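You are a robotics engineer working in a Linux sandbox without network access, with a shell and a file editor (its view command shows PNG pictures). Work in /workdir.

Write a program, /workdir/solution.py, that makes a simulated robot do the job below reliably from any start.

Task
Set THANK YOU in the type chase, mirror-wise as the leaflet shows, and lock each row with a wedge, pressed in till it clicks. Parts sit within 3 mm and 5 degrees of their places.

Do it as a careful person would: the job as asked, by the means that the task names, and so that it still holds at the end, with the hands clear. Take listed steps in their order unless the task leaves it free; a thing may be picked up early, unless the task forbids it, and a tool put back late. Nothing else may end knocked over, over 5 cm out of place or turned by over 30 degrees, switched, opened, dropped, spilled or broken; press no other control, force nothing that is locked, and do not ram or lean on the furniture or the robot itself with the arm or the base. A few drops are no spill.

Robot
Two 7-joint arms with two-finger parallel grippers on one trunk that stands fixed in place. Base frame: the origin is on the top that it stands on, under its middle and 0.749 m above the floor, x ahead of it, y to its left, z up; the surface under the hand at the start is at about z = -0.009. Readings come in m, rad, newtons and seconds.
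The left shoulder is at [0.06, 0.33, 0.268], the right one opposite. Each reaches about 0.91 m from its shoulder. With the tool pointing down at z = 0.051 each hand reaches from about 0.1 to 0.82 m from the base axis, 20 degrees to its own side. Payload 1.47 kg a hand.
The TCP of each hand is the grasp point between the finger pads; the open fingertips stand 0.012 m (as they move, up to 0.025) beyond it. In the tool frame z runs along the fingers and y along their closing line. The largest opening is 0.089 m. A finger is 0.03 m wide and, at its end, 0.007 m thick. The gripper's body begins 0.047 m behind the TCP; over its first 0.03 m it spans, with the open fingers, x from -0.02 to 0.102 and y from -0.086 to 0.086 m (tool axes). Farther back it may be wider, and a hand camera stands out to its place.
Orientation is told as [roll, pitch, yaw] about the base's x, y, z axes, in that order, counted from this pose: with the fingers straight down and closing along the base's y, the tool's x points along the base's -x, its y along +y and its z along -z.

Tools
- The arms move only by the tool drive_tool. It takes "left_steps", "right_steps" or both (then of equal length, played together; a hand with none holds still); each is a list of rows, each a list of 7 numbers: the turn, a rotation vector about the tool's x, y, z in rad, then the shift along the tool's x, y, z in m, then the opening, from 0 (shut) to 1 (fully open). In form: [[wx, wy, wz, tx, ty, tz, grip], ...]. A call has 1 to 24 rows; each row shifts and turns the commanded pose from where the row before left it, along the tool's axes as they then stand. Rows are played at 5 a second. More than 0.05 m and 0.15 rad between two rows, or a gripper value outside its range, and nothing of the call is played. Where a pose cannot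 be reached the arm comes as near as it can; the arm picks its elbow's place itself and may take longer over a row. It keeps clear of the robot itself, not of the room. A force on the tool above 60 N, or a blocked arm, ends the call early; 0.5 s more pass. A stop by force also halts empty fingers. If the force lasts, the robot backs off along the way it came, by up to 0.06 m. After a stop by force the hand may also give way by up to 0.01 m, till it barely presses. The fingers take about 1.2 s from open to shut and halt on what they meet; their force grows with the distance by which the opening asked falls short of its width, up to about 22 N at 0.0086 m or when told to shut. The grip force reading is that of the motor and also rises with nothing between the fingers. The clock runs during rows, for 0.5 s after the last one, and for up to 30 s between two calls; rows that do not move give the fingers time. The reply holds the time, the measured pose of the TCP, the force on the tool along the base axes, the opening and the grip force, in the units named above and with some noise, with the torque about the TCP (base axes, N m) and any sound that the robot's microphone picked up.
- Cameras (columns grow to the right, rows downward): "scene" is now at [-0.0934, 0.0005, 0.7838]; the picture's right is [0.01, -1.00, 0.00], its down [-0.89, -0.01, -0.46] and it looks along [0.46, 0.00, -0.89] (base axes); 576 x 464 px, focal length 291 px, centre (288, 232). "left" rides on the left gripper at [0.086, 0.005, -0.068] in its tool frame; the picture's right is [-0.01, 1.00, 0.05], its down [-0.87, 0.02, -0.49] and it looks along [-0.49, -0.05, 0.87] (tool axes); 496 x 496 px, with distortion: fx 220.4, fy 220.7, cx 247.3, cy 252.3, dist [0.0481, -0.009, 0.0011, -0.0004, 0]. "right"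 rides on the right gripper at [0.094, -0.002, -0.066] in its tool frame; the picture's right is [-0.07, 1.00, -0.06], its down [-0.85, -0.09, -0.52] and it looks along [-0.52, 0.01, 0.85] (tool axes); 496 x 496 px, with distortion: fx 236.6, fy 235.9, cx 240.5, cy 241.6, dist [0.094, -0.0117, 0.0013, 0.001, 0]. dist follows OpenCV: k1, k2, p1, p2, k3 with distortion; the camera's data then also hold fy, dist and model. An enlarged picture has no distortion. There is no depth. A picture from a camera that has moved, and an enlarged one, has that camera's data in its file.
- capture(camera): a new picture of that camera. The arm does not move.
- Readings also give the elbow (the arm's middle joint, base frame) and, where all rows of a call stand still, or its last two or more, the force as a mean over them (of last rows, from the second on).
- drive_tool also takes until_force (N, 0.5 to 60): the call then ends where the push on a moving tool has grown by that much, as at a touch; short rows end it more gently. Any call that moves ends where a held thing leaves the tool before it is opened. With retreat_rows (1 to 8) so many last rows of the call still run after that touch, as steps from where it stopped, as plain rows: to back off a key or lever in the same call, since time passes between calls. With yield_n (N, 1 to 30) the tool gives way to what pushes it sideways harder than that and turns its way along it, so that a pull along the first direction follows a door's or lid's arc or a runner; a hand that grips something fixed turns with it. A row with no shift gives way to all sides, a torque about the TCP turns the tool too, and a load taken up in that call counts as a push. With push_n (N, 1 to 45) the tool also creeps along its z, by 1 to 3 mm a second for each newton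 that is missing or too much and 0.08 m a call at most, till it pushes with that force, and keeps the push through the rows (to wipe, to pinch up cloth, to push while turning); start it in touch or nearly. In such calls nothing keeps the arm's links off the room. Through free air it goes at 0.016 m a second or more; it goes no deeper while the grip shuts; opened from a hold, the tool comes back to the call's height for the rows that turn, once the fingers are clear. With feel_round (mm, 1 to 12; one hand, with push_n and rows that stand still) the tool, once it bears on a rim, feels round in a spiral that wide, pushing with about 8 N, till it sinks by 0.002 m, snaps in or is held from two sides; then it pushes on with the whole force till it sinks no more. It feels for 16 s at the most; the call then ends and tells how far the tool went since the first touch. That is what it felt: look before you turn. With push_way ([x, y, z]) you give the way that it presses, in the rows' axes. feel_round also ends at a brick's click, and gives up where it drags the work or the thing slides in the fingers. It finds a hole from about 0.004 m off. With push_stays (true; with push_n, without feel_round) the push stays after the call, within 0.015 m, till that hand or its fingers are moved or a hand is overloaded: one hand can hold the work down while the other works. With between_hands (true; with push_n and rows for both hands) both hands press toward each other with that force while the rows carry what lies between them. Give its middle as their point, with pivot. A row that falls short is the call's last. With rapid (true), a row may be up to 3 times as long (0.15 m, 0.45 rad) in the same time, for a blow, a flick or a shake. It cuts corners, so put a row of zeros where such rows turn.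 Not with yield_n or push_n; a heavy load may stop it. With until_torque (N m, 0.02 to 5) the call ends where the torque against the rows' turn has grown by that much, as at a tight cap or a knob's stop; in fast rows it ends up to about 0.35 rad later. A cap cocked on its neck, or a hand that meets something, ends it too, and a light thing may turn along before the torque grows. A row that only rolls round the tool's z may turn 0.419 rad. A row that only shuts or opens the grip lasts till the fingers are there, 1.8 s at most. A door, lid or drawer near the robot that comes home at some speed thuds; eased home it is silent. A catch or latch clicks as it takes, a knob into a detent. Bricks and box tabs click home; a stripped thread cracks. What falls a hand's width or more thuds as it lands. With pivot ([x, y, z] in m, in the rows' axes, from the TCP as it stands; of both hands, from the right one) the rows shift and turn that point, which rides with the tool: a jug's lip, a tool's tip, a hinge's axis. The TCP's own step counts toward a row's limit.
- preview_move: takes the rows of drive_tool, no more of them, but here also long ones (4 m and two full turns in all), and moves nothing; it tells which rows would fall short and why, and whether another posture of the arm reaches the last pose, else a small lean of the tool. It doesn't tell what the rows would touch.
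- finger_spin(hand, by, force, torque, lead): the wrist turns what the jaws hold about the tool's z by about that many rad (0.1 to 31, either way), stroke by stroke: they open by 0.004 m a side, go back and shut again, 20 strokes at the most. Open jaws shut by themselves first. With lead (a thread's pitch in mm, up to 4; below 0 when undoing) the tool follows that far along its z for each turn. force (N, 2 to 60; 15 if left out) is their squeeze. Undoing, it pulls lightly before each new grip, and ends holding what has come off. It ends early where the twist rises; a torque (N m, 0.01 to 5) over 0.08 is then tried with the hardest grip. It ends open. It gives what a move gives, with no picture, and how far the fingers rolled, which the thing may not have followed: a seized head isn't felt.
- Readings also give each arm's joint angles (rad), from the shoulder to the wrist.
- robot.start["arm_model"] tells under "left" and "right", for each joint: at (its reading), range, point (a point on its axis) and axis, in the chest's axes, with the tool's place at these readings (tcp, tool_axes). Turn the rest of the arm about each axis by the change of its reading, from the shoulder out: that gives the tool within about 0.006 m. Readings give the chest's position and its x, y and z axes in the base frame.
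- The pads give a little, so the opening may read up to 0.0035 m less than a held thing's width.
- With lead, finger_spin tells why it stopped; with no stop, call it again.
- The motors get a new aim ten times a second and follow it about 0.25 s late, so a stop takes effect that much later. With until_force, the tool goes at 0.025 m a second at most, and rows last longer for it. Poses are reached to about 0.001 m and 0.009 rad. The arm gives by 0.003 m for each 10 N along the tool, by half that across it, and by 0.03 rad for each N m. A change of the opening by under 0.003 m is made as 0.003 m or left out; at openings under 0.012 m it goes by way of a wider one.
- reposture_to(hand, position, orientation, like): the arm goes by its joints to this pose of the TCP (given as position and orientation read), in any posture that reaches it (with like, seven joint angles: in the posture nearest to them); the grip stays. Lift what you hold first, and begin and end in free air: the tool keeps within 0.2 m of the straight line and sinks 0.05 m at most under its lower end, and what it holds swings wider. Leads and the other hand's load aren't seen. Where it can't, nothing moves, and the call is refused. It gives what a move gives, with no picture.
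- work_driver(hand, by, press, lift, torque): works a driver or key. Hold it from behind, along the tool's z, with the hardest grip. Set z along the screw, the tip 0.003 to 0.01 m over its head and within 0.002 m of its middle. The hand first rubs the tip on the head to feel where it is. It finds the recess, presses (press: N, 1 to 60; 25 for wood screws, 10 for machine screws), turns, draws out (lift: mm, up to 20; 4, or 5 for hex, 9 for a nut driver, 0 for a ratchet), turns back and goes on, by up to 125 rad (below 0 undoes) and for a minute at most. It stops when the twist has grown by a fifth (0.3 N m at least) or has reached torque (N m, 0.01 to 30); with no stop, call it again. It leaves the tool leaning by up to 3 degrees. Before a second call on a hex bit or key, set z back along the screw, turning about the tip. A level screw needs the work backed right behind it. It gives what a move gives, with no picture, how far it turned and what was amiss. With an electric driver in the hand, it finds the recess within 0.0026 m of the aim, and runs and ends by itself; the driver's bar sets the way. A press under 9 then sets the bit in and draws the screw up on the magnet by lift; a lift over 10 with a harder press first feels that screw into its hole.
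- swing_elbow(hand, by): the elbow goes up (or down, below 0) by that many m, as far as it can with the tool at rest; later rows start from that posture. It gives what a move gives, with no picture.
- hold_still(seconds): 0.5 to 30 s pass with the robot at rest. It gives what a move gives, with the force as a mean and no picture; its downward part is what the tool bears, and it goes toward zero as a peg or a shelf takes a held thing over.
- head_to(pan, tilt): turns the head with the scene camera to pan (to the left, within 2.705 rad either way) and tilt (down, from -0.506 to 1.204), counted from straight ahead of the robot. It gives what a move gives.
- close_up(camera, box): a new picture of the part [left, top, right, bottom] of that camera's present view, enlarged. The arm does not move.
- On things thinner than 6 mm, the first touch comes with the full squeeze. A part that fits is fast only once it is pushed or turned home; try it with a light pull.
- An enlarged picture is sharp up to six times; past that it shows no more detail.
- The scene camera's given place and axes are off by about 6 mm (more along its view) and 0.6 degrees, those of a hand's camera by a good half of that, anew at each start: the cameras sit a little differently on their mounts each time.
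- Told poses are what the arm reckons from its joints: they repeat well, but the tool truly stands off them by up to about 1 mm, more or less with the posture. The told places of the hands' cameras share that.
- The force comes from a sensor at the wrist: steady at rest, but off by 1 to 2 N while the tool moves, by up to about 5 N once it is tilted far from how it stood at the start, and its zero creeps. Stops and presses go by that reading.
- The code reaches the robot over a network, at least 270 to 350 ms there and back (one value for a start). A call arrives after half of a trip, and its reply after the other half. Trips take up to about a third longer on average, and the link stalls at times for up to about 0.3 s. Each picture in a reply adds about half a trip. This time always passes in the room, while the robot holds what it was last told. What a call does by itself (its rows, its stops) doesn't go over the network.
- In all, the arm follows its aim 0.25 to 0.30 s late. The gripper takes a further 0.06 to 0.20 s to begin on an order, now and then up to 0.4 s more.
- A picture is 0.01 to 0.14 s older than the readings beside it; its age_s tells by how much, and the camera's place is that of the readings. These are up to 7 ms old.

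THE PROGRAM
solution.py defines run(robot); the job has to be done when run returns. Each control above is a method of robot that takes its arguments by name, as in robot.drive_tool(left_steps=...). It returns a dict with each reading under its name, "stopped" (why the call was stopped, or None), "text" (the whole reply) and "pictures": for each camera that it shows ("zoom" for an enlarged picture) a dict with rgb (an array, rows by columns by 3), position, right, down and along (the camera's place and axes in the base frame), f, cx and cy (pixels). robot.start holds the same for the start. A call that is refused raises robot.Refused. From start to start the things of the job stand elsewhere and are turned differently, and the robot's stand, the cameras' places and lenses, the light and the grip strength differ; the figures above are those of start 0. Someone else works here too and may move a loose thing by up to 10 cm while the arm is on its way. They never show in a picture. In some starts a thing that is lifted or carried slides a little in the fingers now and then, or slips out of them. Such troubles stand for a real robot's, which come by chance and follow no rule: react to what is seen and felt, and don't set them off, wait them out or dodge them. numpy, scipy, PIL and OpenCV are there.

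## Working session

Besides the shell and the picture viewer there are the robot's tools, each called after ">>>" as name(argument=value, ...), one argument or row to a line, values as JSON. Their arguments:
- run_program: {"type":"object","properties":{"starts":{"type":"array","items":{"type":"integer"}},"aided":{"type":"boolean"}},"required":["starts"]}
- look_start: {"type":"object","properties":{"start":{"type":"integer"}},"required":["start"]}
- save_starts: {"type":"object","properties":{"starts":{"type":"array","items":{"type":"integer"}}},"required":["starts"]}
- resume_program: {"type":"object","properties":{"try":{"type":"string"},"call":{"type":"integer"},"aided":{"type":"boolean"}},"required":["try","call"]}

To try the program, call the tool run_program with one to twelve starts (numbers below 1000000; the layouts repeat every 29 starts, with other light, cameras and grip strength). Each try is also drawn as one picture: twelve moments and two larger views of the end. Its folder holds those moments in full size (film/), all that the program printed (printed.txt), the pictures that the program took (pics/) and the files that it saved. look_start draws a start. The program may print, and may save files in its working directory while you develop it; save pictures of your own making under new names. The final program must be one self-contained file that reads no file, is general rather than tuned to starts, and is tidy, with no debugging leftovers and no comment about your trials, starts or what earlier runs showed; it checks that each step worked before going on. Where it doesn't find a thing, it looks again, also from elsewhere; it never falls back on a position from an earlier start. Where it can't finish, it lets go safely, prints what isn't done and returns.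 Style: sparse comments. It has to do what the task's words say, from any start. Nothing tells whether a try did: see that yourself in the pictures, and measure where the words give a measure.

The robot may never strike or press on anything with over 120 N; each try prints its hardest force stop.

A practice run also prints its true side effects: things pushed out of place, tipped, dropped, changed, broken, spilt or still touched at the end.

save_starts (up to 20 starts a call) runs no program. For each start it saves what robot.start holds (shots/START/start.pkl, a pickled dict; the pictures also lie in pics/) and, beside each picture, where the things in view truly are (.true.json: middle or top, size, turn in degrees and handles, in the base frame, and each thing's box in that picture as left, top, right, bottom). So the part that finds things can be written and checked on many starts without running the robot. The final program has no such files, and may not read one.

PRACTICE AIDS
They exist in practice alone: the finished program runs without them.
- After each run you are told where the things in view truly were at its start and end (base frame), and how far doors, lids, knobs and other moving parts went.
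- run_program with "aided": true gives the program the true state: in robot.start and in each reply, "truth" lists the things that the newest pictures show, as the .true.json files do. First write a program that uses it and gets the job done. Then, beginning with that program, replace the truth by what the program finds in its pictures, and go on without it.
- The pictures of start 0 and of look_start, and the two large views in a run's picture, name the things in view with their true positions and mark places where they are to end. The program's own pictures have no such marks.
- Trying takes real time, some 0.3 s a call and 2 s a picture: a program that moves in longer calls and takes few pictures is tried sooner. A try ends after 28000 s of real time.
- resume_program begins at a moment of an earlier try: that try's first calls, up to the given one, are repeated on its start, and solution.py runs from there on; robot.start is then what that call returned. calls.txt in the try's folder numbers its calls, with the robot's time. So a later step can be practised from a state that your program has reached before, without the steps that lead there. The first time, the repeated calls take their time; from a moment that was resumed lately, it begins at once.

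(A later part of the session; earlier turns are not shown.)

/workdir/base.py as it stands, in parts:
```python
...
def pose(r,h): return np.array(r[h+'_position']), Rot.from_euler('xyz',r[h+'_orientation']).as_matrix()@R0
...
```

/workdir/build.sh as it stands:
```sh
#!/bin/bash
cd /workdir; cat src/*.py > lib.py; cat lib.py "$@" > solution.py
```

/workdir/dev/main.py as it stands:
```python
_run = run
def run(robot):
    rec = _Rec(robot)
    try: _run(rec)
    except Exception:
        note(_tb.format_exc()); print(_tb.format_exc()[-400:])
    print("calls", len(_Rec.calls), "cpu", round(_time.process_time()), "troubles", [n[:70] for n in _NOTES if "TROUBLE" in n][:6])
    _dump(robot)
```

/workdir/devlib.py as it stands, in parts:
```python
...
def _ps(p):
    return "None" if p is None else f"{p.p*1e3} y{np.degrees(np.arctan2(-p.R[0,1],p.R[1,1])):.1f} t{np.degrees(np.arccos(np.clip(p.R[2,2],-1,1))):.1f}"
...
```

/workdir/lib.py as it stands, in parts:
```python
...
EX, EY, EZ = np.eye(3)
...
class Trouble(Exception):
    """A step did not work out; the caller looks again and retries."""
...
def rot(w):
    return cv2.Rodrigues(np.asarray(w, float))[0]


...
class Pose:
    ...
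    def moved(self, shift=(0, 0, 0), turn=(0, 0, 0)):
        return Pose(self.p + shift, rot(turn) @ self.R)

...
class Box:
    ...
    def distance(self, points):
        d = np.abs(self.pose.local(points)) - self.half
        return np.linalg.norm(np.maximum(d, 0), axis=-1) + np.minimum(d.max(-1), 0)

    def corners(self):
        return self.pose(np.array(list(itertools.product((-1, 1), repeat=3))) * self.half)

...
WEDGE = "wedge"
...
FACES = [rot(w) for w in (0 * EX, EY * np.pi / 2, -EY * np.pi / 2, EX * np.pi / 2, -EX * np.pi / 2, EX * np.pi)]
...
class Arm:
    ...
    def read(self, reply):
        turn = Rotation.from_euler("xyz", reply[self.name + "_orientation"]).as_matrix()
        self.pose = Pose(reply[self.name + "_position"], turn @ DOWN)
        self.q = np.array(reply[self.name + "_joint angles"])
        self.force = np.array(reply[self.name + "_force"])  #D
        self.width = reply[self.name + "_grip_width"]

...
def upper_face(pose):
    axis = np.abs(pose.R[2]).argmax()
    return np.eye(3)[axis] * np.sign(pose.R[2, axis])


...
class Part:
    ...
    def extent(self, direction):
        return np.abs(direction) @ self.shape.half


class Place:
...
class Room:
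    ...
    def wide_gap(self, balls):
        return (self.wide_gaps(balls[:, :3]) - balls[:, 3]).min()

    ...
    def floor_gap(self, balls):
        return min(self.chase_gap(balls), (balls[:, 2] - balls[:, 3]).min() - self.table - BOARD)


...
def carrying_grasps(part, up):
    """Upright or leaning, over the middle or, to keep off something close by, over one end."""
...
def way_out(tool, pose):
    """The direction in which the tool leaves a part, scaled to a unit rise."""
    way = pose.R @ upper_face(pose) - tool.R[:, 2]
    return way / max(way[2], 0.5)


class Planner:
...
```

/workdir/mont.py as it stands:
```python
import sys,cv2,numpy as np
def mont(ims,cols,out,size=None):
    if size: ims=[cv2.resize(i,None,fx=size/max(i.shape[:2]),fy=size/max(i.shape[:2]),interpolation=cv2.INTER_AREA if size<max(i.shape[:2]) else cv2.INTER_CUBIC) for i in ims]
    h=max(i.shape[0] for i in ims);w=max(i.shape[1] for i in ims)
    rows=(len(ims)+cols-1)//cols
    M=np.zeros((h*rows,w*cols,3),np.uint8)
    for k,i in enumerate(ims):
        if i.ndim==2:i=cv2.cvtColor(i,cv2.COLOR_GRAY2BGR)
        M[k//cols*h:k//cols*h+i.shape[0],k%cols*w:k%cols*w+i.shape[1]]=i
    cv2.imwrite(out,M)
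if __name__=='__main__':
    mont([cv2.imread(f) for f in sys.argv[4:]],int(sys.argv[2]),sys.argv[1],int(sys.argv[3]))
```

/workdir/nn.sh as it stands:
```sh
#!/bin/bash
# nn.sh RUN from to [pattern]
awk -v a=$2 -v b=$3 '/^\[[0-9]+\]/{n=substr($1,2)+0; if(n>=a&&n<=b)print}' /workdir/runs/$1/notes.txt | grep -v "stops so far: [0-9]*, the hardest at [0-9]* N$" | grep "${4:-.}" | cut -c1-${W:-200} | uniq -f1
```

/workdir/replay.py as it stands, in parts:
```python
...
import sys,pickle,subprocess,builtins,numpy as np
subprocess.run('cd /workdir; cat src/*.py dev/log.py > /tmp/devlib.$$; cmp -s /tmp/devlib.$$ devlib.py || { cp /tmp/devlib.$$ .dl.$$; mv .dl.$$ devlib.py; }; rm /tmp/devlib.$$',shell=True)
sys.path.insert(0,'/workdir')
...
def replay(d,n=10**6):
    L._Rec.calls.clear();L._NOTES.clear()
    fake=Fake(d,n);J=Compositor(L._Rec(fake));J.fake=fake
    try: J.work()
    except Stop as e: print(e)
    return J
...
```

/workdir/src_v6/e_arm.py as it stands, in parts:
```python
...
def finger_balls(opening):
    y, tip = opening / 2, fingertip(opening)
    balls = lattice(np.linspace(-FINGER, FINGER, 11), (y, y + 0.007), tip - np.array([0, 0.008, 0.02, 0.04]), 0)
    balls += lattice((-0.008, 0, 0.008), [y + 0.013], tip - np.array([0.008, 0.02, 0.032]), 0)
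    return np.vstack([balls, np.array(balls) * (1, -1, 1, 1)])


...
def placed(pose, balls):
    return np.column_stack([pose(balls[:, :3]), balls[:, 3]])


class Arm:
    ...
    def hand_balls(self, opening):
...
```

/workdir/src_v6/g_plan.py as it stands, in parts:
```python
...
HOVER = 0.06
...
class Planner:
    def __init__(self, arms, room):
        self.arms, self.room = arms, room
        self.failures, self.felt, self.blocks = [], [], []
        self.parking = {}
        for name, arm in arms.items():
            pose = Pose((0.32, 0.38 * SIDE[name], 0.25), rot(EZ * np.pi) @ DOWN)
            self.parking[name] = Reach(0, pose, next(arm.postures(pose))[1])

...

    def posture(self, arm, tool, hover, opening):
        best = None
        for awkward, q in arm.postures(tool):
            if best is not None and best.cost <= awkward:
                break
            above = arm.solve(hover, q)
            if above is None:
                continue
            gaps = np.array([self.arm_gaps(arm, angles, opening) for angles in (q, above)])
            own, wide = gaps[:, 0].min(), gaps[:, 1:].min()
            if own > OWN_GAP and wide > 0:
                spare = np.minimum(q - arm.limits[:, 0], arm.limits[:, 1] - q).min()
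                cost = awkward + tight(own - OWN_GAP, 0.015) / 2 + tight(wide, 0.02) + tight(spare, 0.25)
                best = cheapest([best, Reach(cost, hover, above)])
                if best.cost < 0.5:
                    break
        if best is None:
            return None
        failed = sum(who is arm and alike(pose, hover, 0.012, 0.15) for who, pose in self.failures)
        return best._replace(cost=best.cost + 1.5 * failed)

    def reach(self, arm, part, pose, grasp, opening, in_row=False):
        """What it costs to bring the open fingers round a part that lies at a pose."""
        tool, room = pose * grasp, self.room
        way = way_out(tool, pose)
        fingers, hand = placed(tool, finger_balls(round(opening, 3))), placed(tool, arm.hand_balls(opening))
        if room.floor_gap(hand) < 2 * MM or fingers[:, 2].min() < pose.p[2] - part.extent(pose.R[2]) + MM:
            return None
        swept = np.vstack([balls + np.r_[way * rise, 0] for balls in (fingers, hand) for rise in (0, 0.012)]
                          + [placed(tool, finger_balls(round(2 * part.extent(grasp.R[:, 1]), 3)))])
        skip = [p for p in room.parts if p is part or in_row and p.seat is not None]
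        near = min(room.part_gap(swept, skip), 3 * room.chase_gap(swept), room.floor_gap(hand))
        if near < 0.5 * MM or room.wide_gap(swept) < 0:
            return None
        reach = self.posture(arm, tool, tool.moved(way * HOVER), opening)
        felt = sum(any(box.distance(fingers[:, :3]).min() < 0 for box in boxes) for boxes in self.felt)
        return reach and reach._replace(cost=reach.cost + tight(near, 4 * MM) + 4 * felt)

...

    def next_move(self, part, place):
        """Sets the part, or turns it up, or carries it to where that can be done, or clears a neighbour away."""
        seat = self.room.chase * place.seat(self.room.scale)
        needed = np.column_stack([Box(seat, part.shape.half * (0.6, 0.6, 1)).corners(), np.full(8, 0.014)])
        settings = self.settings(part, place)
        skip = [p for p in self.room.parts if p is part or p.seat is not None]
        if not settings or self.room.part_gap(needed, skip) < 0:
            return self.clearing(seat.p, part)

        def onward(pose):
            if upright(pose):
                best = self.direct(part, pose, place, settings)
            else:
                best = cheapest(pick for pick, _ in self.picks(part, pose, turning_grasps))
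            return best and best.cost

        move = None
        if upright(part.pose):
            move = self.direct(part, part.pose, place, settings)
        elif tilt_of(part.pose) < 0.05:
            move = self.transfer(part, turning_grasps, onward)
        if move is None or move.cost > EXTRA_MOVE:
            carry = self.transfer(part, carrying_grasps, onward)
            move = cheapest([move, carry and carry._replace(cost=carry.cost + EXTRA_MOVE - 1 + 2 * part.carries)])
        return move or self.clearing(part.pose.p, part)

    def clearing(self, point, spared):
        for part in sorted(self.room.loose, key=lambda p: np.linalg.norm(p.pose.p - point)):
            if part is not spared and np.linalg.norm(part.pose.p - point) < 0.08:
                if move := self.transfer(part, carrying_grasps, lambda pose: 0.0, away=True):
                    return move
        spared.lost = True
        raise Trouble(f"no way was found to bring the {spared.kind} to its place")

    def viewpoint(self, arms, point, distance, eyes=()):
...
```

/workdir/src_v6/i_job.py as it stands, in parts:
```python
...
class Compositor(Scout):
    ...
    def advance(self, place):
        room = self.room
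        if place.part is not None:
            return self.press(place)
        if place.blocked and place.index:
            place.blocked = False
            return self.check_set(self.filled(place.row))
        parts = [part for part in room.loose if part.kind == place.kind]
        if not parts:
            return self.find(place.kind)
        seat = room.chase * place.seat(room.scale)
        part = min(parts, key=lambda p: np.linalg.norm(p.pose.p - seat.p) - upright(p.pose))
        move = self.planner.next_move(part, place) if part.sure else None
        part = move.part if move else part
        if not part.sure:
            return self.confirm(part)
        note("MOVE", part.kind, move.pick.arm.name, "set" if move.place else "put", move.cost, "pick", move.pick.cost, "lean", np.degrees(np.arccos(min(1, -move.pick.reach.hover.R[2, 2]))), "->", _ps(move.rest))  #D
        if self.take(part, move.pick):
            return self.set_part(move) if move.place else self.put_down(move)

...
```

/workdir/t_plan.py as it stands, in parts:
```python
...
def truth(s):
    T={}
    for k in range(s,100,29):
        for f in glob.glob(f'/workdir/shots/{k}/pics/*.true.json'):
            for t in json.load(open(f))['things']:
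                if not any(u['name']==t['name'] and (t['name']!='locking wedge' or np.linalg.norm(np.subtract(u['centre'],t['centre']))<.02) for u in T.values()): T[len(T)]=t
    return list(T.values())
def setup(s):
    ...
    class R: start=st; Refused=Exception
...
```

```bash
cd /workdir; W=170 ./nn.sh 028_start23 330 470 | cut -c1-170 | head -90; cat > /tmp/a.py <<'E'
import sys; sys.path.insert(0,'/workdir')
from replay import *
J=replay('028_start23',341)
r=J.room
print('basket',r.basket.pose.p,np.degrees(r.basket.pose.yaw),r.basket.half,'doubt',r.doubt,'table',r.table)
for t in J.fake.start['truth']:
    if 'basket' in t['name'] or 'wedge' in t['name'] or 'left type' in t['name']: print(t)
for p in r.loose: print(p.kind,p.pose.p,p.pose.R,p.shape.half,p.sure)
E
python3 /tmp/a.py
```

```text
[330]   lump wedge [124.8  256.13  10.93] y91.3 t104.1 0.78
[332]   lump wedge [409.85 364.61  10.91] y63.0 t91.1 0.76
[342]    options [('wedge', 180.41, 0.9), ('wedge', 180.43, 0.9), ('wedge', 180.42, 0.9), ('wedge', 180.41, 0.9), ('wedge', 180.52, 0.9), ('wedge', 180.46, 0.9), ('wedge'
[342]    options [('wedge', 180.38, 0.9), ('wedge', 121.35, 0.77), ('wedge', 121.35, 0.77), ('wedge', 180.38, 0.9)]
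[342]   examined wedge [406.09 356.83  10.65] y-112.6 t99.3 [1. 0. 0.] 0.90 [0.13 0.97]
[342] TROUBLE no way was found to bring the wedge to its place
[344]   lump wedge [406.61 357.59  10.71] y68.3 t95.2 0.97
[354]    options [('wedge', -91.59, 0.3), ('wedge', 167.63, 0.9), ('wedge', 167.63, 0.9), ('wedge', 167.98, 0.9), ('wedge', 167.67, 0.9), ('wedge', 167.67, 0.9), ('wedge'
[354]    options [('wedge', 167.92, 0.9), ('wedge', 105.01, 0.73), ('wedge', 105.01, 0.73), ('wedge', 167.92, 0.9)]
[354]   examined wedge [406.12 357.39  10.02] y67.3 t98.6 [-1. -0. -0.] 0.90 [0.14 1.01]
[354] TROUBLE no way was found to bring the wedge to its place
[358]   lump wedge [405.91 356.58  10.95] y69.8 t169.9 0.91
[368]    options [('wedge', -49.59, 0.41), ('wedge', 61.54, 0.64), ('wedge', 61.54, 0.64), ('wedge', 130.01, 0.79), ('wedge', 130.01, 0.79), ('wedge', -75.54, 0.32)]
[368]    options [('wedge', 129.82, 0.79), ('wedge', 62.18, 0.64), ('wedge', 62.18, 0.64), ('wedge', 129.82, 0.79)]
[368]   examined wedge [405.98 356.65  10.58] y67.2 t99.0 [-1. -0. -0.] 0.79 [0.11 0.93]
[368] TROUBLE no way was found to bring the wedge to its place
[372]   lump wedge [407.15 357.16  10.91] y-121.8 t88.4 0.80
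[381]    options [('wedge', -62.81, 0.43), ('wedge', -62.81, 0.43), ('wedge', 183.07, 0.94), ('wedge', 183.0, 0.94), ('wedge', 182.8, 0.93), ('wedge', 182.8, 0.93), ('wed
[381]    options [('wedge', 182.95, 0.94), ('wedge', 120.11, 0.79), ('wedge', 120.11, 0.79), ('wedge', 182.95, 0.94)]
[381]   examined wedge [406.1  356.68  10.89] y67.4 t99.5 [-1. -0. -0.] 0.94 [0.14 1.03]
[381] TROUBLE no way was found to bring the wedge to its place
[383]   lump wedge [408.14 361.25  10.96] y-114.0 t164.7 0.91
[393]    options [('wedge', -37.92, 0.42), ('wedge', 185.8, 0.92), ('wedge', 185.8, 0.92), ('wedge', 185.77, 0.92), ('wedge', 185.77, 0.92), ('wedge', -31.06, 0.43), ('we
[393]    options [('wedge', 185.75, 0.92), ('wedge', 125.12, 0.78), ('wedge', 125.12, 0.78), ('wedge', 185.75, 0.92)]
[393]   examined wedge [406.31 356.71  10.75] y67.5 t99.1 [-1. -0. -0.] 0.92 [0.14 1.01]
[393] TROUBLE no way was found to bring the wedge to its place
[395]   lump wedge [408.49 356.3   10.92] y66.0 t93.1 0.83
[404]    options [('wedge', 101.52, 0.72), ('wedge', 191.52, 0.93), ('wedge', 191.52, 0.93), ('wedge', -40.92, 0.44), ('wedge', -40.92, 0.44), ('wedge', 100.25, 0.72), ('
[404]    options [('wedge', 191.61, 0.93), ('wedge', 101.55, 0.72), ('wedge', 101.55, 0.72), ('wedge', 191.61, 0.93)]
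[404]   examined wedge [406.05 356.76  11.02] y67.3 t99.4 [-1. -0. -0.] 0.93 [0.15 1.05]
[404] TROUBLE no way was found to bring the wedge to its place
[406]   lump wedge [409.63 360.01  10.9 ] y62.2 t155.2 0.91
[417]    options [('wedge', -60.89, 0.37), ('wedge', 174.87, 0.92), ('wedge', 174.87, 0.92), ('wedge', 174.85, 0.92), ('wedge', 174.85, 0.92), ('wedge', 131.21, 0.82), ('
[417]    options [('wedge', 174.88, 0.92), ('wedge', 131.3, 0.82), ('wedge', 131.3, 0.82), ('wedge', 174.88, 0.92)]
[417]   examined wedge [406.1  356.58  10.59] y-112.5 t98.2 [1. 0. 0.] 0.92 [0.14 1.  ]
[417] MOVE wedge left put 7.24 pick 4.68 lean 24.22 -> [362.09 -59.5   22.89] y-119.4 t90.0
[422]   refit wedge [406.15 356.04   8.82] y-112.2 t96.6 0.73 moved [ 0.04 -0.54 -1.76]
[425] gripped 37.20 36.73 [-0.9  0.6 -0.1] [-0.02 -0.36  0.5 ]
[429] held [-0.9   0.18  0.48] -0.00 0.86
[431] put [ 0.19 -0.51 -1.45] [-0.4  0.3 -1.5]
[433] MOVE wedge left put 0.88 pick 0.47 lean 60.16 -> [362.09 -59.5   26.13] y-119.4 t0.0
[437]   refit wedge [363.05 -59.2   22.5 ] y-118.4 t89.5 0.93 moved [ 0.78  0.89 -0.39]
[440] gripped 36.80 36.73 [2.1 0.1 1.3] [-0.23  0.52  0.55]
[445] held [-1.03 -0.01 -0.34] -0.00 0.89
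[447] put [ 0.08 -0.39  0.58] [-0.7 -0.1 -0.3]
[449] MOVE wedge right set 0.30 pick 0.27 lean 0.00 -> [350.79 -18.84  15.33] y-89.4 t0.0
[453]   refit wedge [361.55 -60.04  25.61] y-119.7 t1.0 0.92 moved [-0.63 -0.12 -0.52]
[456] gripped 36.80 36.73 [-0.1 -0.1 -0.1] [-0.16  0.41  0.47]
[460] held [-1.16  0.11  0.78] 0.00 0.95
[461] chase [319.55  26.87  15.35] y90.7 t0.0 0.95
[463] entry 0 [ 0.22 -0.06  0.7 ] [-1.    0.01  0.3 ]
[464] pushed [ 0.16 -0.08  0.69] [-0.5 -1.   0.5] False
[467] chase [319.01  27.24  15.52] y90.8 t0.0 0.96
[467] check wedge 1 [-0.4   0.15  1.82] [-0.   -0.   -0.25] 0.91
end
basket [0.52 0.51 0.04] -92.29183118052329 [0.12 0.17 0.05] doubt 0.006 table -0.002073794626728284
{'name': 'locking wedge', 'centre': [0.406, 0.357, 0.01], 'size': [0.015, 0.037, 0.022], 'yaw': 121.0, 'tilt': 98, 'foot_top_z': [-0.002, 0.023]}
{'name': 'locking wedge', 'centre': [0.4, -0.312, 0.011], 'size': [0.015, 0.037, 0.022], 'yaw': -97.0, 'tilt': 90, 'foot_top_z': [-0.002, 0.025]}
{'name': 'left type board', 'centre': [0.385, 0.261, 0.002], 'size': [0.176, 0.211, 0.008], 'yaw': -92.0, 'tilt': 0, 'foot_top_z': [-0.002, 0.006]}
{'name': 'shirt basket', 'centre': [0.499, 0.497, 0.038], 'size': [0.281, 0.231, 0.081], 'yaw': -2.0, 'tilt': 0, 'foot_top_z': [-0.002, 0.079]}
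```

```bash
cd /workdir; sed -n 1,45p src/e_arm.py; cat > /tmp/a.py <<'E'
import sys; sys.path.insert(0,'/workdir')
from replay import *
import collections
class Got(BaseException): pass
S=[]
orig=Planner.clearing
def cl(self,point,spared):
    S.append((spared,spared.pose)); return orig(self,point,spared)
Planner.clearing=cl
J=replay('028_start23',416)
r=J.room;P=J.planner
pickle.dump([(p.p,p.R) for _,p in S],open('/tmp/w23.pkl','wb'))
print(r.basket.corners())
arm=J.arms['left']
for part,pose in S[:2]:
    print(pose.p,pose.R)
    rows=[]
    for cost,grasp,up in carrying_grasps(part,upper_face(pose)):
        opening=2*part.extent(grasp.R[:,1])+.006
        tool=pose*grasp;way=way_out(tool,pose)
        fingers, hand = placed(tool, finger_balls(round(opening, 3))), placed(tool, arm.hand_balls(opening))
        a=r.floor_gap(hand);b=fingers[:,2].min()-(pose.p[2]-part.extent(pose.R[2]));c=r.wide_gap(fingers);d=r.wide_gap(hand)
        rows.append((min(a-.002,b-.001,c,d)*1e3,cost,opening*1e3,a*1e3,b*1e3,c*1e3,d*1e3,*tool.R[:,2]))
    print(np.array(sorted(rows,reverse=True)[:10]))
E
python3 /tmp/a.py; ls runs/028_start23/pics | grep png | tail -60 | tr '\n' ' '
```

```text
# ---------------------------------------------------------------- arms

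OPEN = 0.089
FINGER = 0.016  # half the width of a finger


def fingertip(opening):
    """How far the fingertips stand beyond the TCP: they ride on swinging links."""
    return np.sqrt(0.055 ** 2 - (opening / 2 - 0.009) ** 2) - 0.030


def lattice(xs, ys, zs, radius):
    return [(x, y, z, radius) for x in xs for y in ys for z in zs]


@functools.cache
def finger_balls(opening):
    y, tip = opening / 2, fingertip(opening)
    balls = lattice(np.linspace(-FINGER, FINGER, 11), (y, y + 0.007), tip - np.array([0, 0.008, 0.02, 0.04]), 0)
    balls += lattice((-0.008, 0, 0.008), [y + 0.013], tip - np.array([0.008, 0.02, 0.032]), 0)
    return np.vstack([balls, np.array(balls) * (1, -1, 1, 1)])


def finger_boxes(tool, opening):
    return [Box(tool * Pose((0, s * (opening / 2 + 0.008), fingertip(opening) - 0.04)), (0.0175, 0.0075, 0.041))
            for s in (-1, 1)]


def gap(balls, others):
    between = np.linalg.norm(balls[:, None, :3] - others[:, :3], axis=-1)
    return (between - balls[:, 3:] - others[:, 3]).min()


def rod(a, b, radius, count):
    return np.column_stack([np.linspace(a, b, count), np.full(count, radius)])


def placed(pose, balls):
    return np.column_stack([pose(balls[:, :3]), balls[:, 3]])


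class Arm:
    """One arm's kinematics, its latest readings and its camera."""
end
[[ 0.36  0.64 -0.  ]
 [ 0.36  0.64  0.09]
 [ 0.69  0.63 -0.  ]
 [ 0.69  0.63  0.09]
 [ 0.35  0.39 -0.  ]
 [ 0.35  0.39  0.09]
 [ 0.68  0.38 -0.  ]
 [ 0.68  0.38  0.09]]
[0.41 0.36 0.01] [[-0.12  0.91  0.41]
 [ 0.23 -0.38  0.9 ]
 [ 0.97  0.2  -0.16]]
[[-0.18  1.22 42.73 36.5   4.93 -0.18  5.11  0.3   0.25 -0.92]
 [-0.18  1.22 42.73 36.5   4.93 -0.18  5.11  0.3   0.25 -0.92]
 [-0.18  0.92 42.73 36.5   4.93 -0.18  5.11  0.3   0.25 -0.92]
 [-0.18  0.92 42.73 36.5   4.93 -0.18  5.11  0.3   0.25 -0.92]
 [-1.76  2.29 42.73 30.27  3.96 -1.76 17.75  0.37  0.48 -0.8 ]
 [-1.76  2.29 42.73 16.81  3.96 -1.76 17.75  0.37  0.48 -0.8 ]
 [-1.76  1.49 42.73 30.27  3.96 -1.76 17.75  0.37  0.48 -0.8 ]
 [-1.76  1.49 42.73 16.81  3.96 -1.76 17.75  0.37  0.48 -0.8 ]
 [-1.76  1.19 42.73 30.27  3.96 -1.76 17.75  0.37  0.48 -0.8 ]
 [-1.76  1.19 42.73 16.81  3.96 -1.76 17.75  0.37  0.48 -0.8 ]]
[0.41 0.36 0.01] [[ 0.13 -0.9   0.41]
 [-0.22  0.38  0.9 ]
 [-0.97 -0.21 -0.15]]
[[-0.72  1.22 42.73 35.19  4.55 -0.72  5.18  0.32  0.26 -0.91]
 [-0.72  1.22 42.73 35.19  4.55 -0.72  5.18  0.32  0.26 -0.91]
 [-0.72  0.92 42.73 35.19  4.55 -0.72  5.18  0.32  0.26 -0.91]
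 [-0.72  0.92 42.73 35.19  4.55 -0.72  5.18  0.32  0.26 -0.91]
 [-2.24  2.29 42.73 28.89  3.65 -2.24 17.58  0.38  0.48 -0.79]
 [-2.24  2.29 42.73 14.61  3.65 -2.24 17.58  0.38  0.48 -0.79]
 [-2.24  1.49 42.73 28.89  3.65 -2.24 17.58  0.38  0.48 -0.79]
 [-2.24  1.49 42.73 14.61  3.65 -2.24 17.58  0.38  0.48 -0.79]
 [-2.24  1.19 42.73 28.89  3.65 -2.24 17.58  0.38  0.48 -0.79]
 [-2.24  1.19 42.73 14.61  3.65 -2.24 17.58  0.38  0.48 -0.79]]
331_zoom.png 338_zoom.png 339_zoom.png 345_zoom.png 346_zoom.png 352_zoom.png 354_zoom.png 357_scene.png 358_zoom.png 359_zoom.png 360_zoom.png 361_zoom.png 362_zoom.png 363_zoom.png 365_zoom.png 367_zoom.png 370_zoom.png 372_zoom.png 374_zoom.png 376_zoom.png 381_zoom.png 385_zoom.png 387_zoom.png 390_zoom.png 394_zoom.png 397_zoom.png 399_zoom.png 402_zoom.png 404_zoom.png 408_zoom.png 412_zoom.png 414_zoom.png 416_zoom.png 419_zoom.png 424_zoom.png 426_zoom.png 428_zoom.png 431_zoom.png 435_zoom.png 438_zoom.png 440_zoom.png 442_zoom.png 447_zoom.png 450_zoom.png 452_zoom.png 455_zoom.png 459_zoom.png 463_zoom.png 469_zoom.png 476_zoom.png 484_zoom.png 493_zoom.png 501_zoom.png 509_zoom.png 510_zoom.png 516_zoom.png 520_zoom.png 537_zoom.png 539_zoom.png 541_zoom.png 
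```

```bash
cd /workdir; sed -n 110,205p src/e_arm.py; grep -n "doubt" src/*.py | cut -c1-150; sed -n 46,90p src/h_scout.py; nproc
```

```text
            pose, _, axes = self.forward(seed)
            twist = pose.R.T @ goal.R
            seed[6] = np.arctan2(twist[1, 0] - twist[0, 1], twist[0, 0] + twist[1, 1]) * (axes[6] @ pose.R[:, 2])
            q = self.solve(goal, seed)
            if q is not None:
                yield awkward, q

    def hand_balls(self, opening):
        y, tip = opening / 2, fingertip(opening)
        knuckle = min(0.05 + y, 0.082)
        balls = lattice((-0.012, 0.012), [y + 0.011], [tip - 0.05], 0.007)
        balls += list(rod((0, y + 0.015, tip - 0.052), (0, knuckle - 0.006, -0.04 - 0.45 * y), 0.011, 4))
        balls += lattice((-0.014, 0.014), (0.012, 0.036), (-0.057, -0.08), 0.015)
        balls += lattice([0], [0.012], (-0.11, -0.14, -0.17), 0.04)
        balls += lattice([-0.052], [0.012], (-0.085, -0.11), 0.01)
        camera = [np.r_[self.mount((0, 0, -0.012)), 0.02], np.r_[self.mount.p + (-0.025, 0, -0.035), 0.012]]
        return np.vstack([balls, np.array(balls) * (1, -1, 1, 1), camera])

    def balls(self, q, opening):
        """Balls round the column and upper arm, the forearm, and the wrist and hand."""
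        pose, (shoulder, _, _, elbow, _, wrist, _), axes = self.forward(q)
        out, along = axes * self.outward, axes[4] * np.sign(axes[4] @ (elbow - wrist))
        foot = shoulder * (1, 1, 0) + 0.014 * EX
        upper = [rod(foot, foot + 0.07 * EZ, 0.059, 4), rod(shoulder * (1, 1, 0.4), shoulder, 0.064, 6),
                 rod(shoulder - 0.085 * out[1], (shoulder + 3 * elbow) / 4, 0.055, 5), np.r_[elbow, 0.055]]
        forearm = [rod(wrist + 0.12 * along, wrist + 0.27 * along, 0.048, 4), np.r_[elbow + 0.07 * out[3], 0.058],
                   np.r_[wrist + 0.06 * out[5], 0.04]]
        tips = lattice((-0.011, 0.011), (-opening / 2 - 0.005, opening / 2 + 0.005), (0.018, 0), 0.006)
        hand = np.vstack([tips, self.hand_balls(opening), rod((0, 0, -0.19), (0, 0, -0.25), 0.042, 3)])
        return np.vstack(upper), np.vstack(forearm), np.vstack([placed(pose, hand), np.r_[wrist, 0.045]])


def rows_between(start, goal, opening, step=0.03, turn=0.12):
    w = rotvec(start.R.T @ goal.R)
    n = int(max(1, np.ceil(np.linalg.norm(goal.p - start.p) / step), np.ceil(np.linalg.norm(w) / turn)))
    return [[*map(float, w / n), *map(float, (goal.p - start.p) / n @ start.R @ rot(w * i / n)), opening / OPEN]
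            for i in range(n)]


def raw_pixels(lens, pose, points):
    d = pose.local(points)
    xy = np.clip(d[:, :2] / np.maximum(d[:, 2:], 1e-3), -1.5, 1.5)
    r2 = (xy ** 2).sum(1, keepdims=True)
    k1, k2 = lens.get("dist", (0, 0))[:2]
    return xy * (1 + k1 * r2 + k2 * r2 ** 2) * lens["f"] + (lens["cx"], lens["cy"])


class Body:
    """The robot's controls, in base coordinates."""

    def __init__(self, robot):
        self.robot = robot
        self.arms = {name: Arm(name, robot.start) for name in SIDE}
        self.clicks = self.bumps = 0

    def call(self, control, **arguments):
        try:
            reply = getattr(self.robot, control)(**arguments)
        except self.robot.Refused as refusal:
            raise Trouble(f"{control} was refused: {refusal}") from None
        if "left_position" in reply:
            for arm in self.arms.values():
                arm.read(reply)
            self.clicks += any(sound in str(reply.get("heard")) for sound in ("snap", "click"))
            self.bumps += any(sign in (reply["stopped"] or "") for sign in ("blocked", "passed its limit"))
        return reply

    def drive(self, arm, goal, step=0.02, **options):
        """Moves in a straight line from the commanded pose. Tells whether a touch ended the move early."""
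        start, arm.parked = arm.aim, False
        rows = rows_between(start, goal, arm.opening, step)
        for i in range(0, len(rows), 24):
            reply = self.call("drive_tool", **{arm.name + "_steps": rows[i:i + 24]}, **options)
            if reply["stopped"]:
                break
        way = unit(goal.p - start.p)
        arm.aimed(Pose(start.p + way * (way @ (arm.pose.p - start.p)), goal.R) if reply["stopped"] else goal)
        self.check_hold(arm)
        if reply["stopped"] and not options or "out of reach" in reply["text"]:
            raise Trouble(f"the {arm.name} arm did not arrive: {reply['stopped'] or 'out of reach'}")
        return bool(reply["stopped"])

    def approach(self, arm, goal, force=4.0):
        return self.drive(arm, goal, 0.005, until_force=force)

    def touch(self, arm, goal, force=4.0):
        return self.drive(arm, goal, 0.0025, until_force=force)

    def push(self, arm, force):
        """Presses along the fingers and gives way to the side, so that the work is not shoved along."""
        rows = [[0, 0, 0, 0, 0, 0, arm.opening / OPEN]] * 10
        self.call("drive_tool", **{arm.name + "_steps": rows}, push_n=force, yield_n=1.5)
        arm.aim = arm.pose
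        note("push", force, arm.pose.p * 1e3, arm.force)  #D

    def push_home(self, arm, forces):
src/f_room.py:85:        self.doubt = DOUBT
src/f_room.py:143:        free = np.min(gaps, axis=(0, 1)) > -self.doubt
src/f_room.py:160:                     0.2 - y, corner_gap(-0.21 - y, SHELF + self.doubt - points[..., 2])]
src/f_room.py:165:        return np.array(gaps) - self.doubt
src/g_plan.py:275:        return np.r_[(gaps[0] - OWN_GAP + 0.004) / 0.012, (gaps[1:] + room.doubt / 2) / (0.02 + room.doubt / 2),
src/h_scout.py:167:        self.scene_error, room.parts, room.table, room.doubt = Pose(), [], TABLE, DOUBT
src/h_scout.py:179:        room.doubt = 0.006
src/h_scout.py:310:        for kind, (point, doubt) in itertools.product(self.missing()[-3:], points):
src/h_scout.py:316:                score = support + (0.12 if kind == WEDGE else -0.1) * brass - 0.15 * (yellow < 0.25) - doubt
src/i_job.py:266:        """Makes sure that the parts of these places sit in them; in doubt it looks from other sides too."""
    return Pose(x[:3], rot(x[3:6])), Pose((*x[6:8], height), rot(EZ * x[8])), scale * (1 + x[9])


class Scout(Body):
    """Moves the arms about and keeps what is known of the room up to date."""

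    def __init__(self, robot):
        super().__init__(robot)
        self.room = Room()
        self.planner = Planner(self.arms, self.room)
        self.scene_error = Pose()
        self.suspects, self.dismissed = [], []
        self.attempt = None
        self.chase_lost = False
        self.pictured = self.robot_balls()
        self.map_room([view_of(robot.start["pictures"]["scene"], Pose())])

    def travel(self, arm, reach):
        """Follows a route. An arm that meets something goes back, and later routes keep off that posture."""
        self.attempt = (arm, reach.hover)
        if alike(arm.pose, reach.hover, 0.002, 0.02):
            return
        for station in self.planner.route(arm, reach):
            pose, q, bumps = arm.pose, arm.q, self.bumps
            try:
                self.swing_to(arm, station.hover, station.q)
                if np.abs(arm.q - station.q).max() > 0.2: note("posture differs", station.q, arm.q)  #D
            except Trouble:
                if self.bumps > bumps:
                    self.planner.blocks.append((arm, arm.q))
                    self.swing_to(arm, pose, q)
                raise
        if self.planner.lack > 0.3: note("route lack", self.planner.lack)  #D

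    def park(self, *arms):
        for arm in sorted(arms, key=lambda a: SIDE[a.name] * a.pose.p[1]):
            if not arm.parked:
                self.travel(arm, self.planner.parking[arm.name])
                arm.parked = True

    def go(self, arm, reach):
        self.park(self.arms[OTHER[arm.name]])
        self.travel(arm, reach)

    def visit(self, point, distance, radius, views=(), arms=None):
2
```

```bash
cd /workdir; python3 - <<'E'
import cv2,numpy as np
ims=[cv2.resize(cv2.imread(f'runs/028_start23/pics/{n}_zoom.png'),(400,400)) for n in (447,450,452,455,459,463)]
cv2.imwrite('/tmp/m.png',np.vstack([np.hstack(ims[:3]),np.hstack(ims[3:])]))
E
```

```text
(no output)
```

View /tmp/m.png

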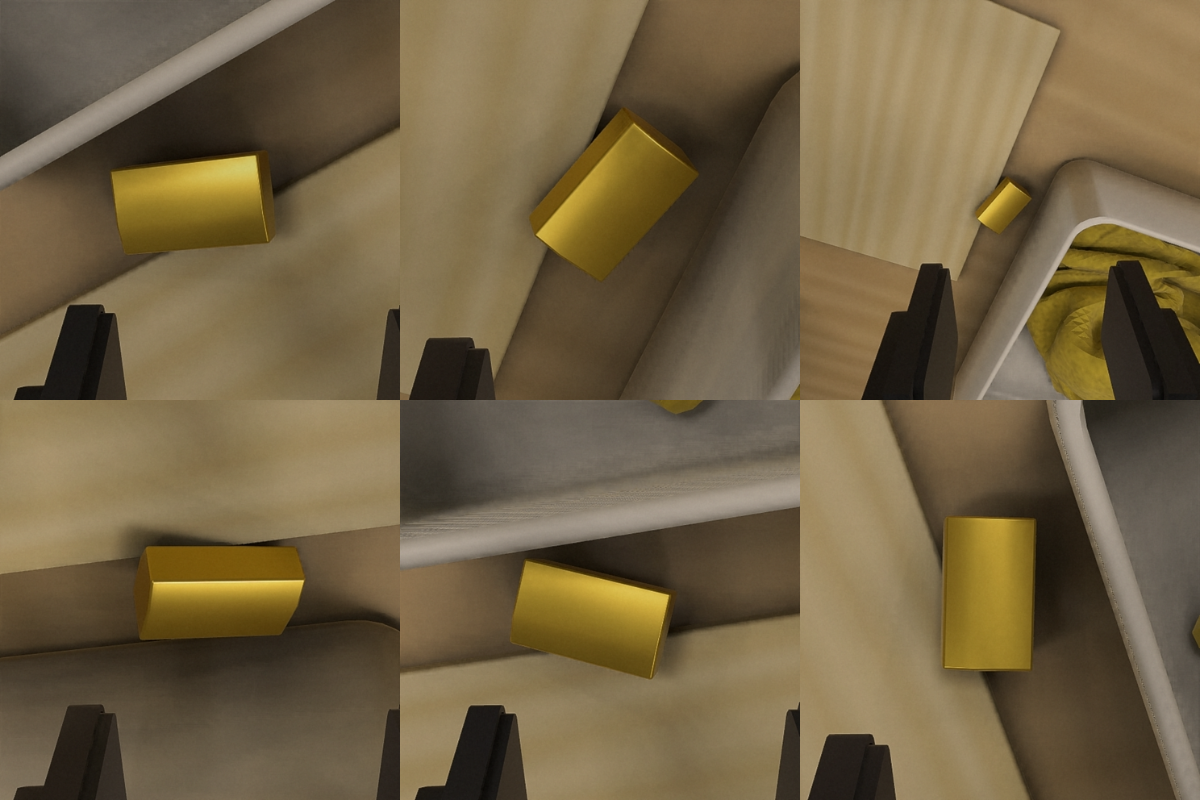

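```bash
cd /workdir; cat ed.py; python3 - <<'E'
import re
p='src/g_plan.py';s=open(p).read()
def r(a,b):
    global s
    assert s.count(a)==1,(a,s.count(a)); s=s.replace(a,b)
r("        self.failures, self.felt, self.blocks = [], [], []\n","        self.failures, self.felt, self.blocks = [], [], []\n        self.leeway = 0.0\n")
r("def posture(self, arm, tool, hover, opening):","def posture(self, arm, tool, hover, opening, leeway=0.0):")
r("own, wide = gaps[:, 0].min(), gaps[:, 1:].min()\n","own, wide = gaps[:, 0].min(), min(gaps[0, 1:].min() + leeway, gaps[1, 1:].min())\n")
r("room.wide_gap(swept) < 0:","room.wide_gap(swept) < -self.leeway:")
r("tool.moved(way * HOVER), opening)\n","tool.moved(way * HOVER), opening, self.leeway)\n")
r('''    def next_move(self, part, place):
''','''    def next_move(self, part, place):
        """Gives up some of the margin round the large things where it must: the fingers go the last bit by feel."""
        for leeway in (0.0, 0.005, 0.01, 0.015):
            self.leeway = leeway
            if move := self.best_move(part, place):
                return move
        part.lost = True
        raise Trouble(f"no way was found to bring the {part.kind} to its place")

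    def best_move(self, part, place):
''')
r('''        spared.lost = True
        raise Trouble(f"no way was found to bring the {spared.kind} to its place")
''','''        return None
''')
open(p,'w').write(s)
p='src/i_job.py';s=open(p).read()
r('"->", _ps(move.rest))  #D','"->", _ps(move.rest), "leeway", self.planner.leeway * 1e3)  #D')
open(p,'w').write(s)
E
cat > t_near.py <<'E'
from t_plan import *
rng=np.random.default_rng(int(sys.argv[1]))
res=[]
for s in map(int,sys.argv[2:]):
    arms,room,P=setup(s);D={t['name']:t for t in truth(s)}
    if 'shirt basket' not in D or room.basket is None: print(s,'no basket');continue
    b=D['shirt basket'];B=Pose([*b['centre'][:2],room.table],rot(EZ*np.radians(b['yaw'])))
    err=[room.basket.distance(B((x,-b['size'][1]/2,.03)))*1e3 for x in(-.1,0,.1)]
    for a in arms.values(): a.q=P.parking[a.name].q;a.pose=P.parking[a.name].hover;a.width=.045
    o=''
    for i in range(8):
        k=[WEDGE,'H'][i%2];R=rot(EZ*rng.uniform(0,6.3))@FACES[rng.integers(2)]
        p=Part(k,room.scale,Pose());g=rng.uniform(0,.03)
        pos=B((rng.uniform(-.13,.05),-b['size'][1]/2-g-p.extent(R.T@B.R[:,1]),p.extent(R[2])));p.pose=Pose(pos,R);p.sure=True
        room.parts=[p];pl=Place(0,5 if k==WEDGE else 1);t0=time.time()
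        try: m=P.next_move(p,pl);v=P.leeway*1e3
        except Trouble: v=99
        ang=np.degrees(np.arcsin(abs(R[:,1]@B.R[:,1])))
        res.append(v);o+=f' {k[0]}{g*1e3:.0f}/{ang:.0f}:{v:.0f}'
    print(s,np.round(err),o,flush=True)
print(np.unique(res,return_counts=True))
E
ls shots | sort -n | tr '\n' ' '; (timeout 500 python3 t_near.py 1 0 1 2 3 4 5 6 7 > /tmp/n1 2>&1 &  timeout 500 python3 t_near.py 2 8 9 10 11 12 13 14 15 > /tmp/n2 2>&1; wait); cat /tmp/n1 /tmp/n2
```

```text
def sub(f,a,b,n=1):
    import glob
    p=glob.glob(f'/workdir/src/{f}*.py')[0];s=open(p).read()
    assert s.count(a)>=1,('missing',a[:60]);assert n==0 or s.count(a)==n,('count',s.count(a),a[:60])
    open(p,'w').write(s.replace(a,b))
def between(f,a,b,new):
    import glob
    p=glob.glob(f'/workdir/src/{f}*.py')[0];s=open(p).read()
    i=s.index(a);j=s.index(b,i+1) if b else len(s)
    open(p,'w').write(s[:i]+new+s[j:])
0 1 2 3 4 5 6 7 8 9 10 11 12 13 14 15 16 17 18 19 20 29 30 33 34 37 41 42 44 49 58 59 62 63 70 71 73 78 87 88 92 0 [-0.  1.  2.]  w4/85:0 H13/13:0 w1/48:5 H10/86:0 w4/9:5 H8/27:0 w29/1:0 H16/18:0
1 [-3. -3. -2.]  w15/21:0 H23/34:0 w16/72:0 H19/56:0 w25/45:0 H23/75:0 w24/37:0 H6/31:0
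2 [17. 18. 20.]  w26/43:0 H0/13:0 w8/6:0 H24/35:0 w27/32:0 H1/53:0 w27/66:0 H23/3:0
3 no basket
4 [-0. -1. -1.]  w25/40:0 H10/55:0 w0/16:15 H3/72:0 w20/57:0 H19/53:0 w6/43:10 H8/8:0
5 [2. 2. 3.]  w21/8:0 H13/35:0 w25/64:0 H13/31:0 w9/61:0 H17/12:0 w23/1:0 H21/50:0
6 [-9. -9. -9.]  w6/64:0 H24/89:0 w4/5:10 H9/53:0 w6/47:15 H25/8:0 w21/80:0 H12/20:0
7 no basket
(array([ 0.,  5., 10., 15.]), array([42,  2,  2,  2]))
8 [-3. -3. -3.]  w24/14:0 H22/43:0 w20/60:0 H13/26:0 w29/73:0 H6/61:0 w23/76:0 H14/74:0
9 [21. 22. 23.]  w6/62:0 H25/36:0 w18/46:0 H27/57:0 w21/18:0 H6/88:0 w14/87:0 H12/20:0
10 no basket
11 [9. 8. 7.]  w12/57:0 H5/29:0 w25/50:0 H15/72:0 w23/89:0 H15/48:0 w17/9:0 H28/16:0
12 [8. 4. 1.]  w0/73:0 H2/38:0 w1/83:0 H16/54:0 w13/25:0 H9/37:0 w6/89:0 H2/20:0
13 no basket
14 no basket
15 [2. 2. 2.]  w27/69:0 H2/11:0 w8/54:0 H13/43:0 w24/21:0 H18/76:0 w17/80:0 H16/26:0
(array([0.]), array([40]))
```

```bash
cd /workdir; ./build.sh dev/log.py dev/main.py; for d in runs/027_start*; do echo -n "$d "; grep -ci "left the tool\|slip\|thud" $d/calls.txt; done; sed -n 100,106p runs/027_start21/calls.txt | cut -c1-220; ls runs/027_start21
```

```text
runs/027_start1001 0
runs/027_start2002 0
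runs/027_start21 0
runs/027_start22 0
runs/027_start23 0
runs/027_start24 0
runs/027_start25 0
runs/027_start26 0
runs/027_start27 0
runs/027_start28 0
runs/027_start3003 0
runs/027_start4004 0
100 195.1 s close_up
101 199.4 s reposture_to
102 199.8 s close_up
103 202.9 s reposture_to
104 203.4 s close_up
105 205.4 s drive_tool
106 207.7 s reposture_to
calls.txt
film
film.png
pics
printed.txt
solution.py
```

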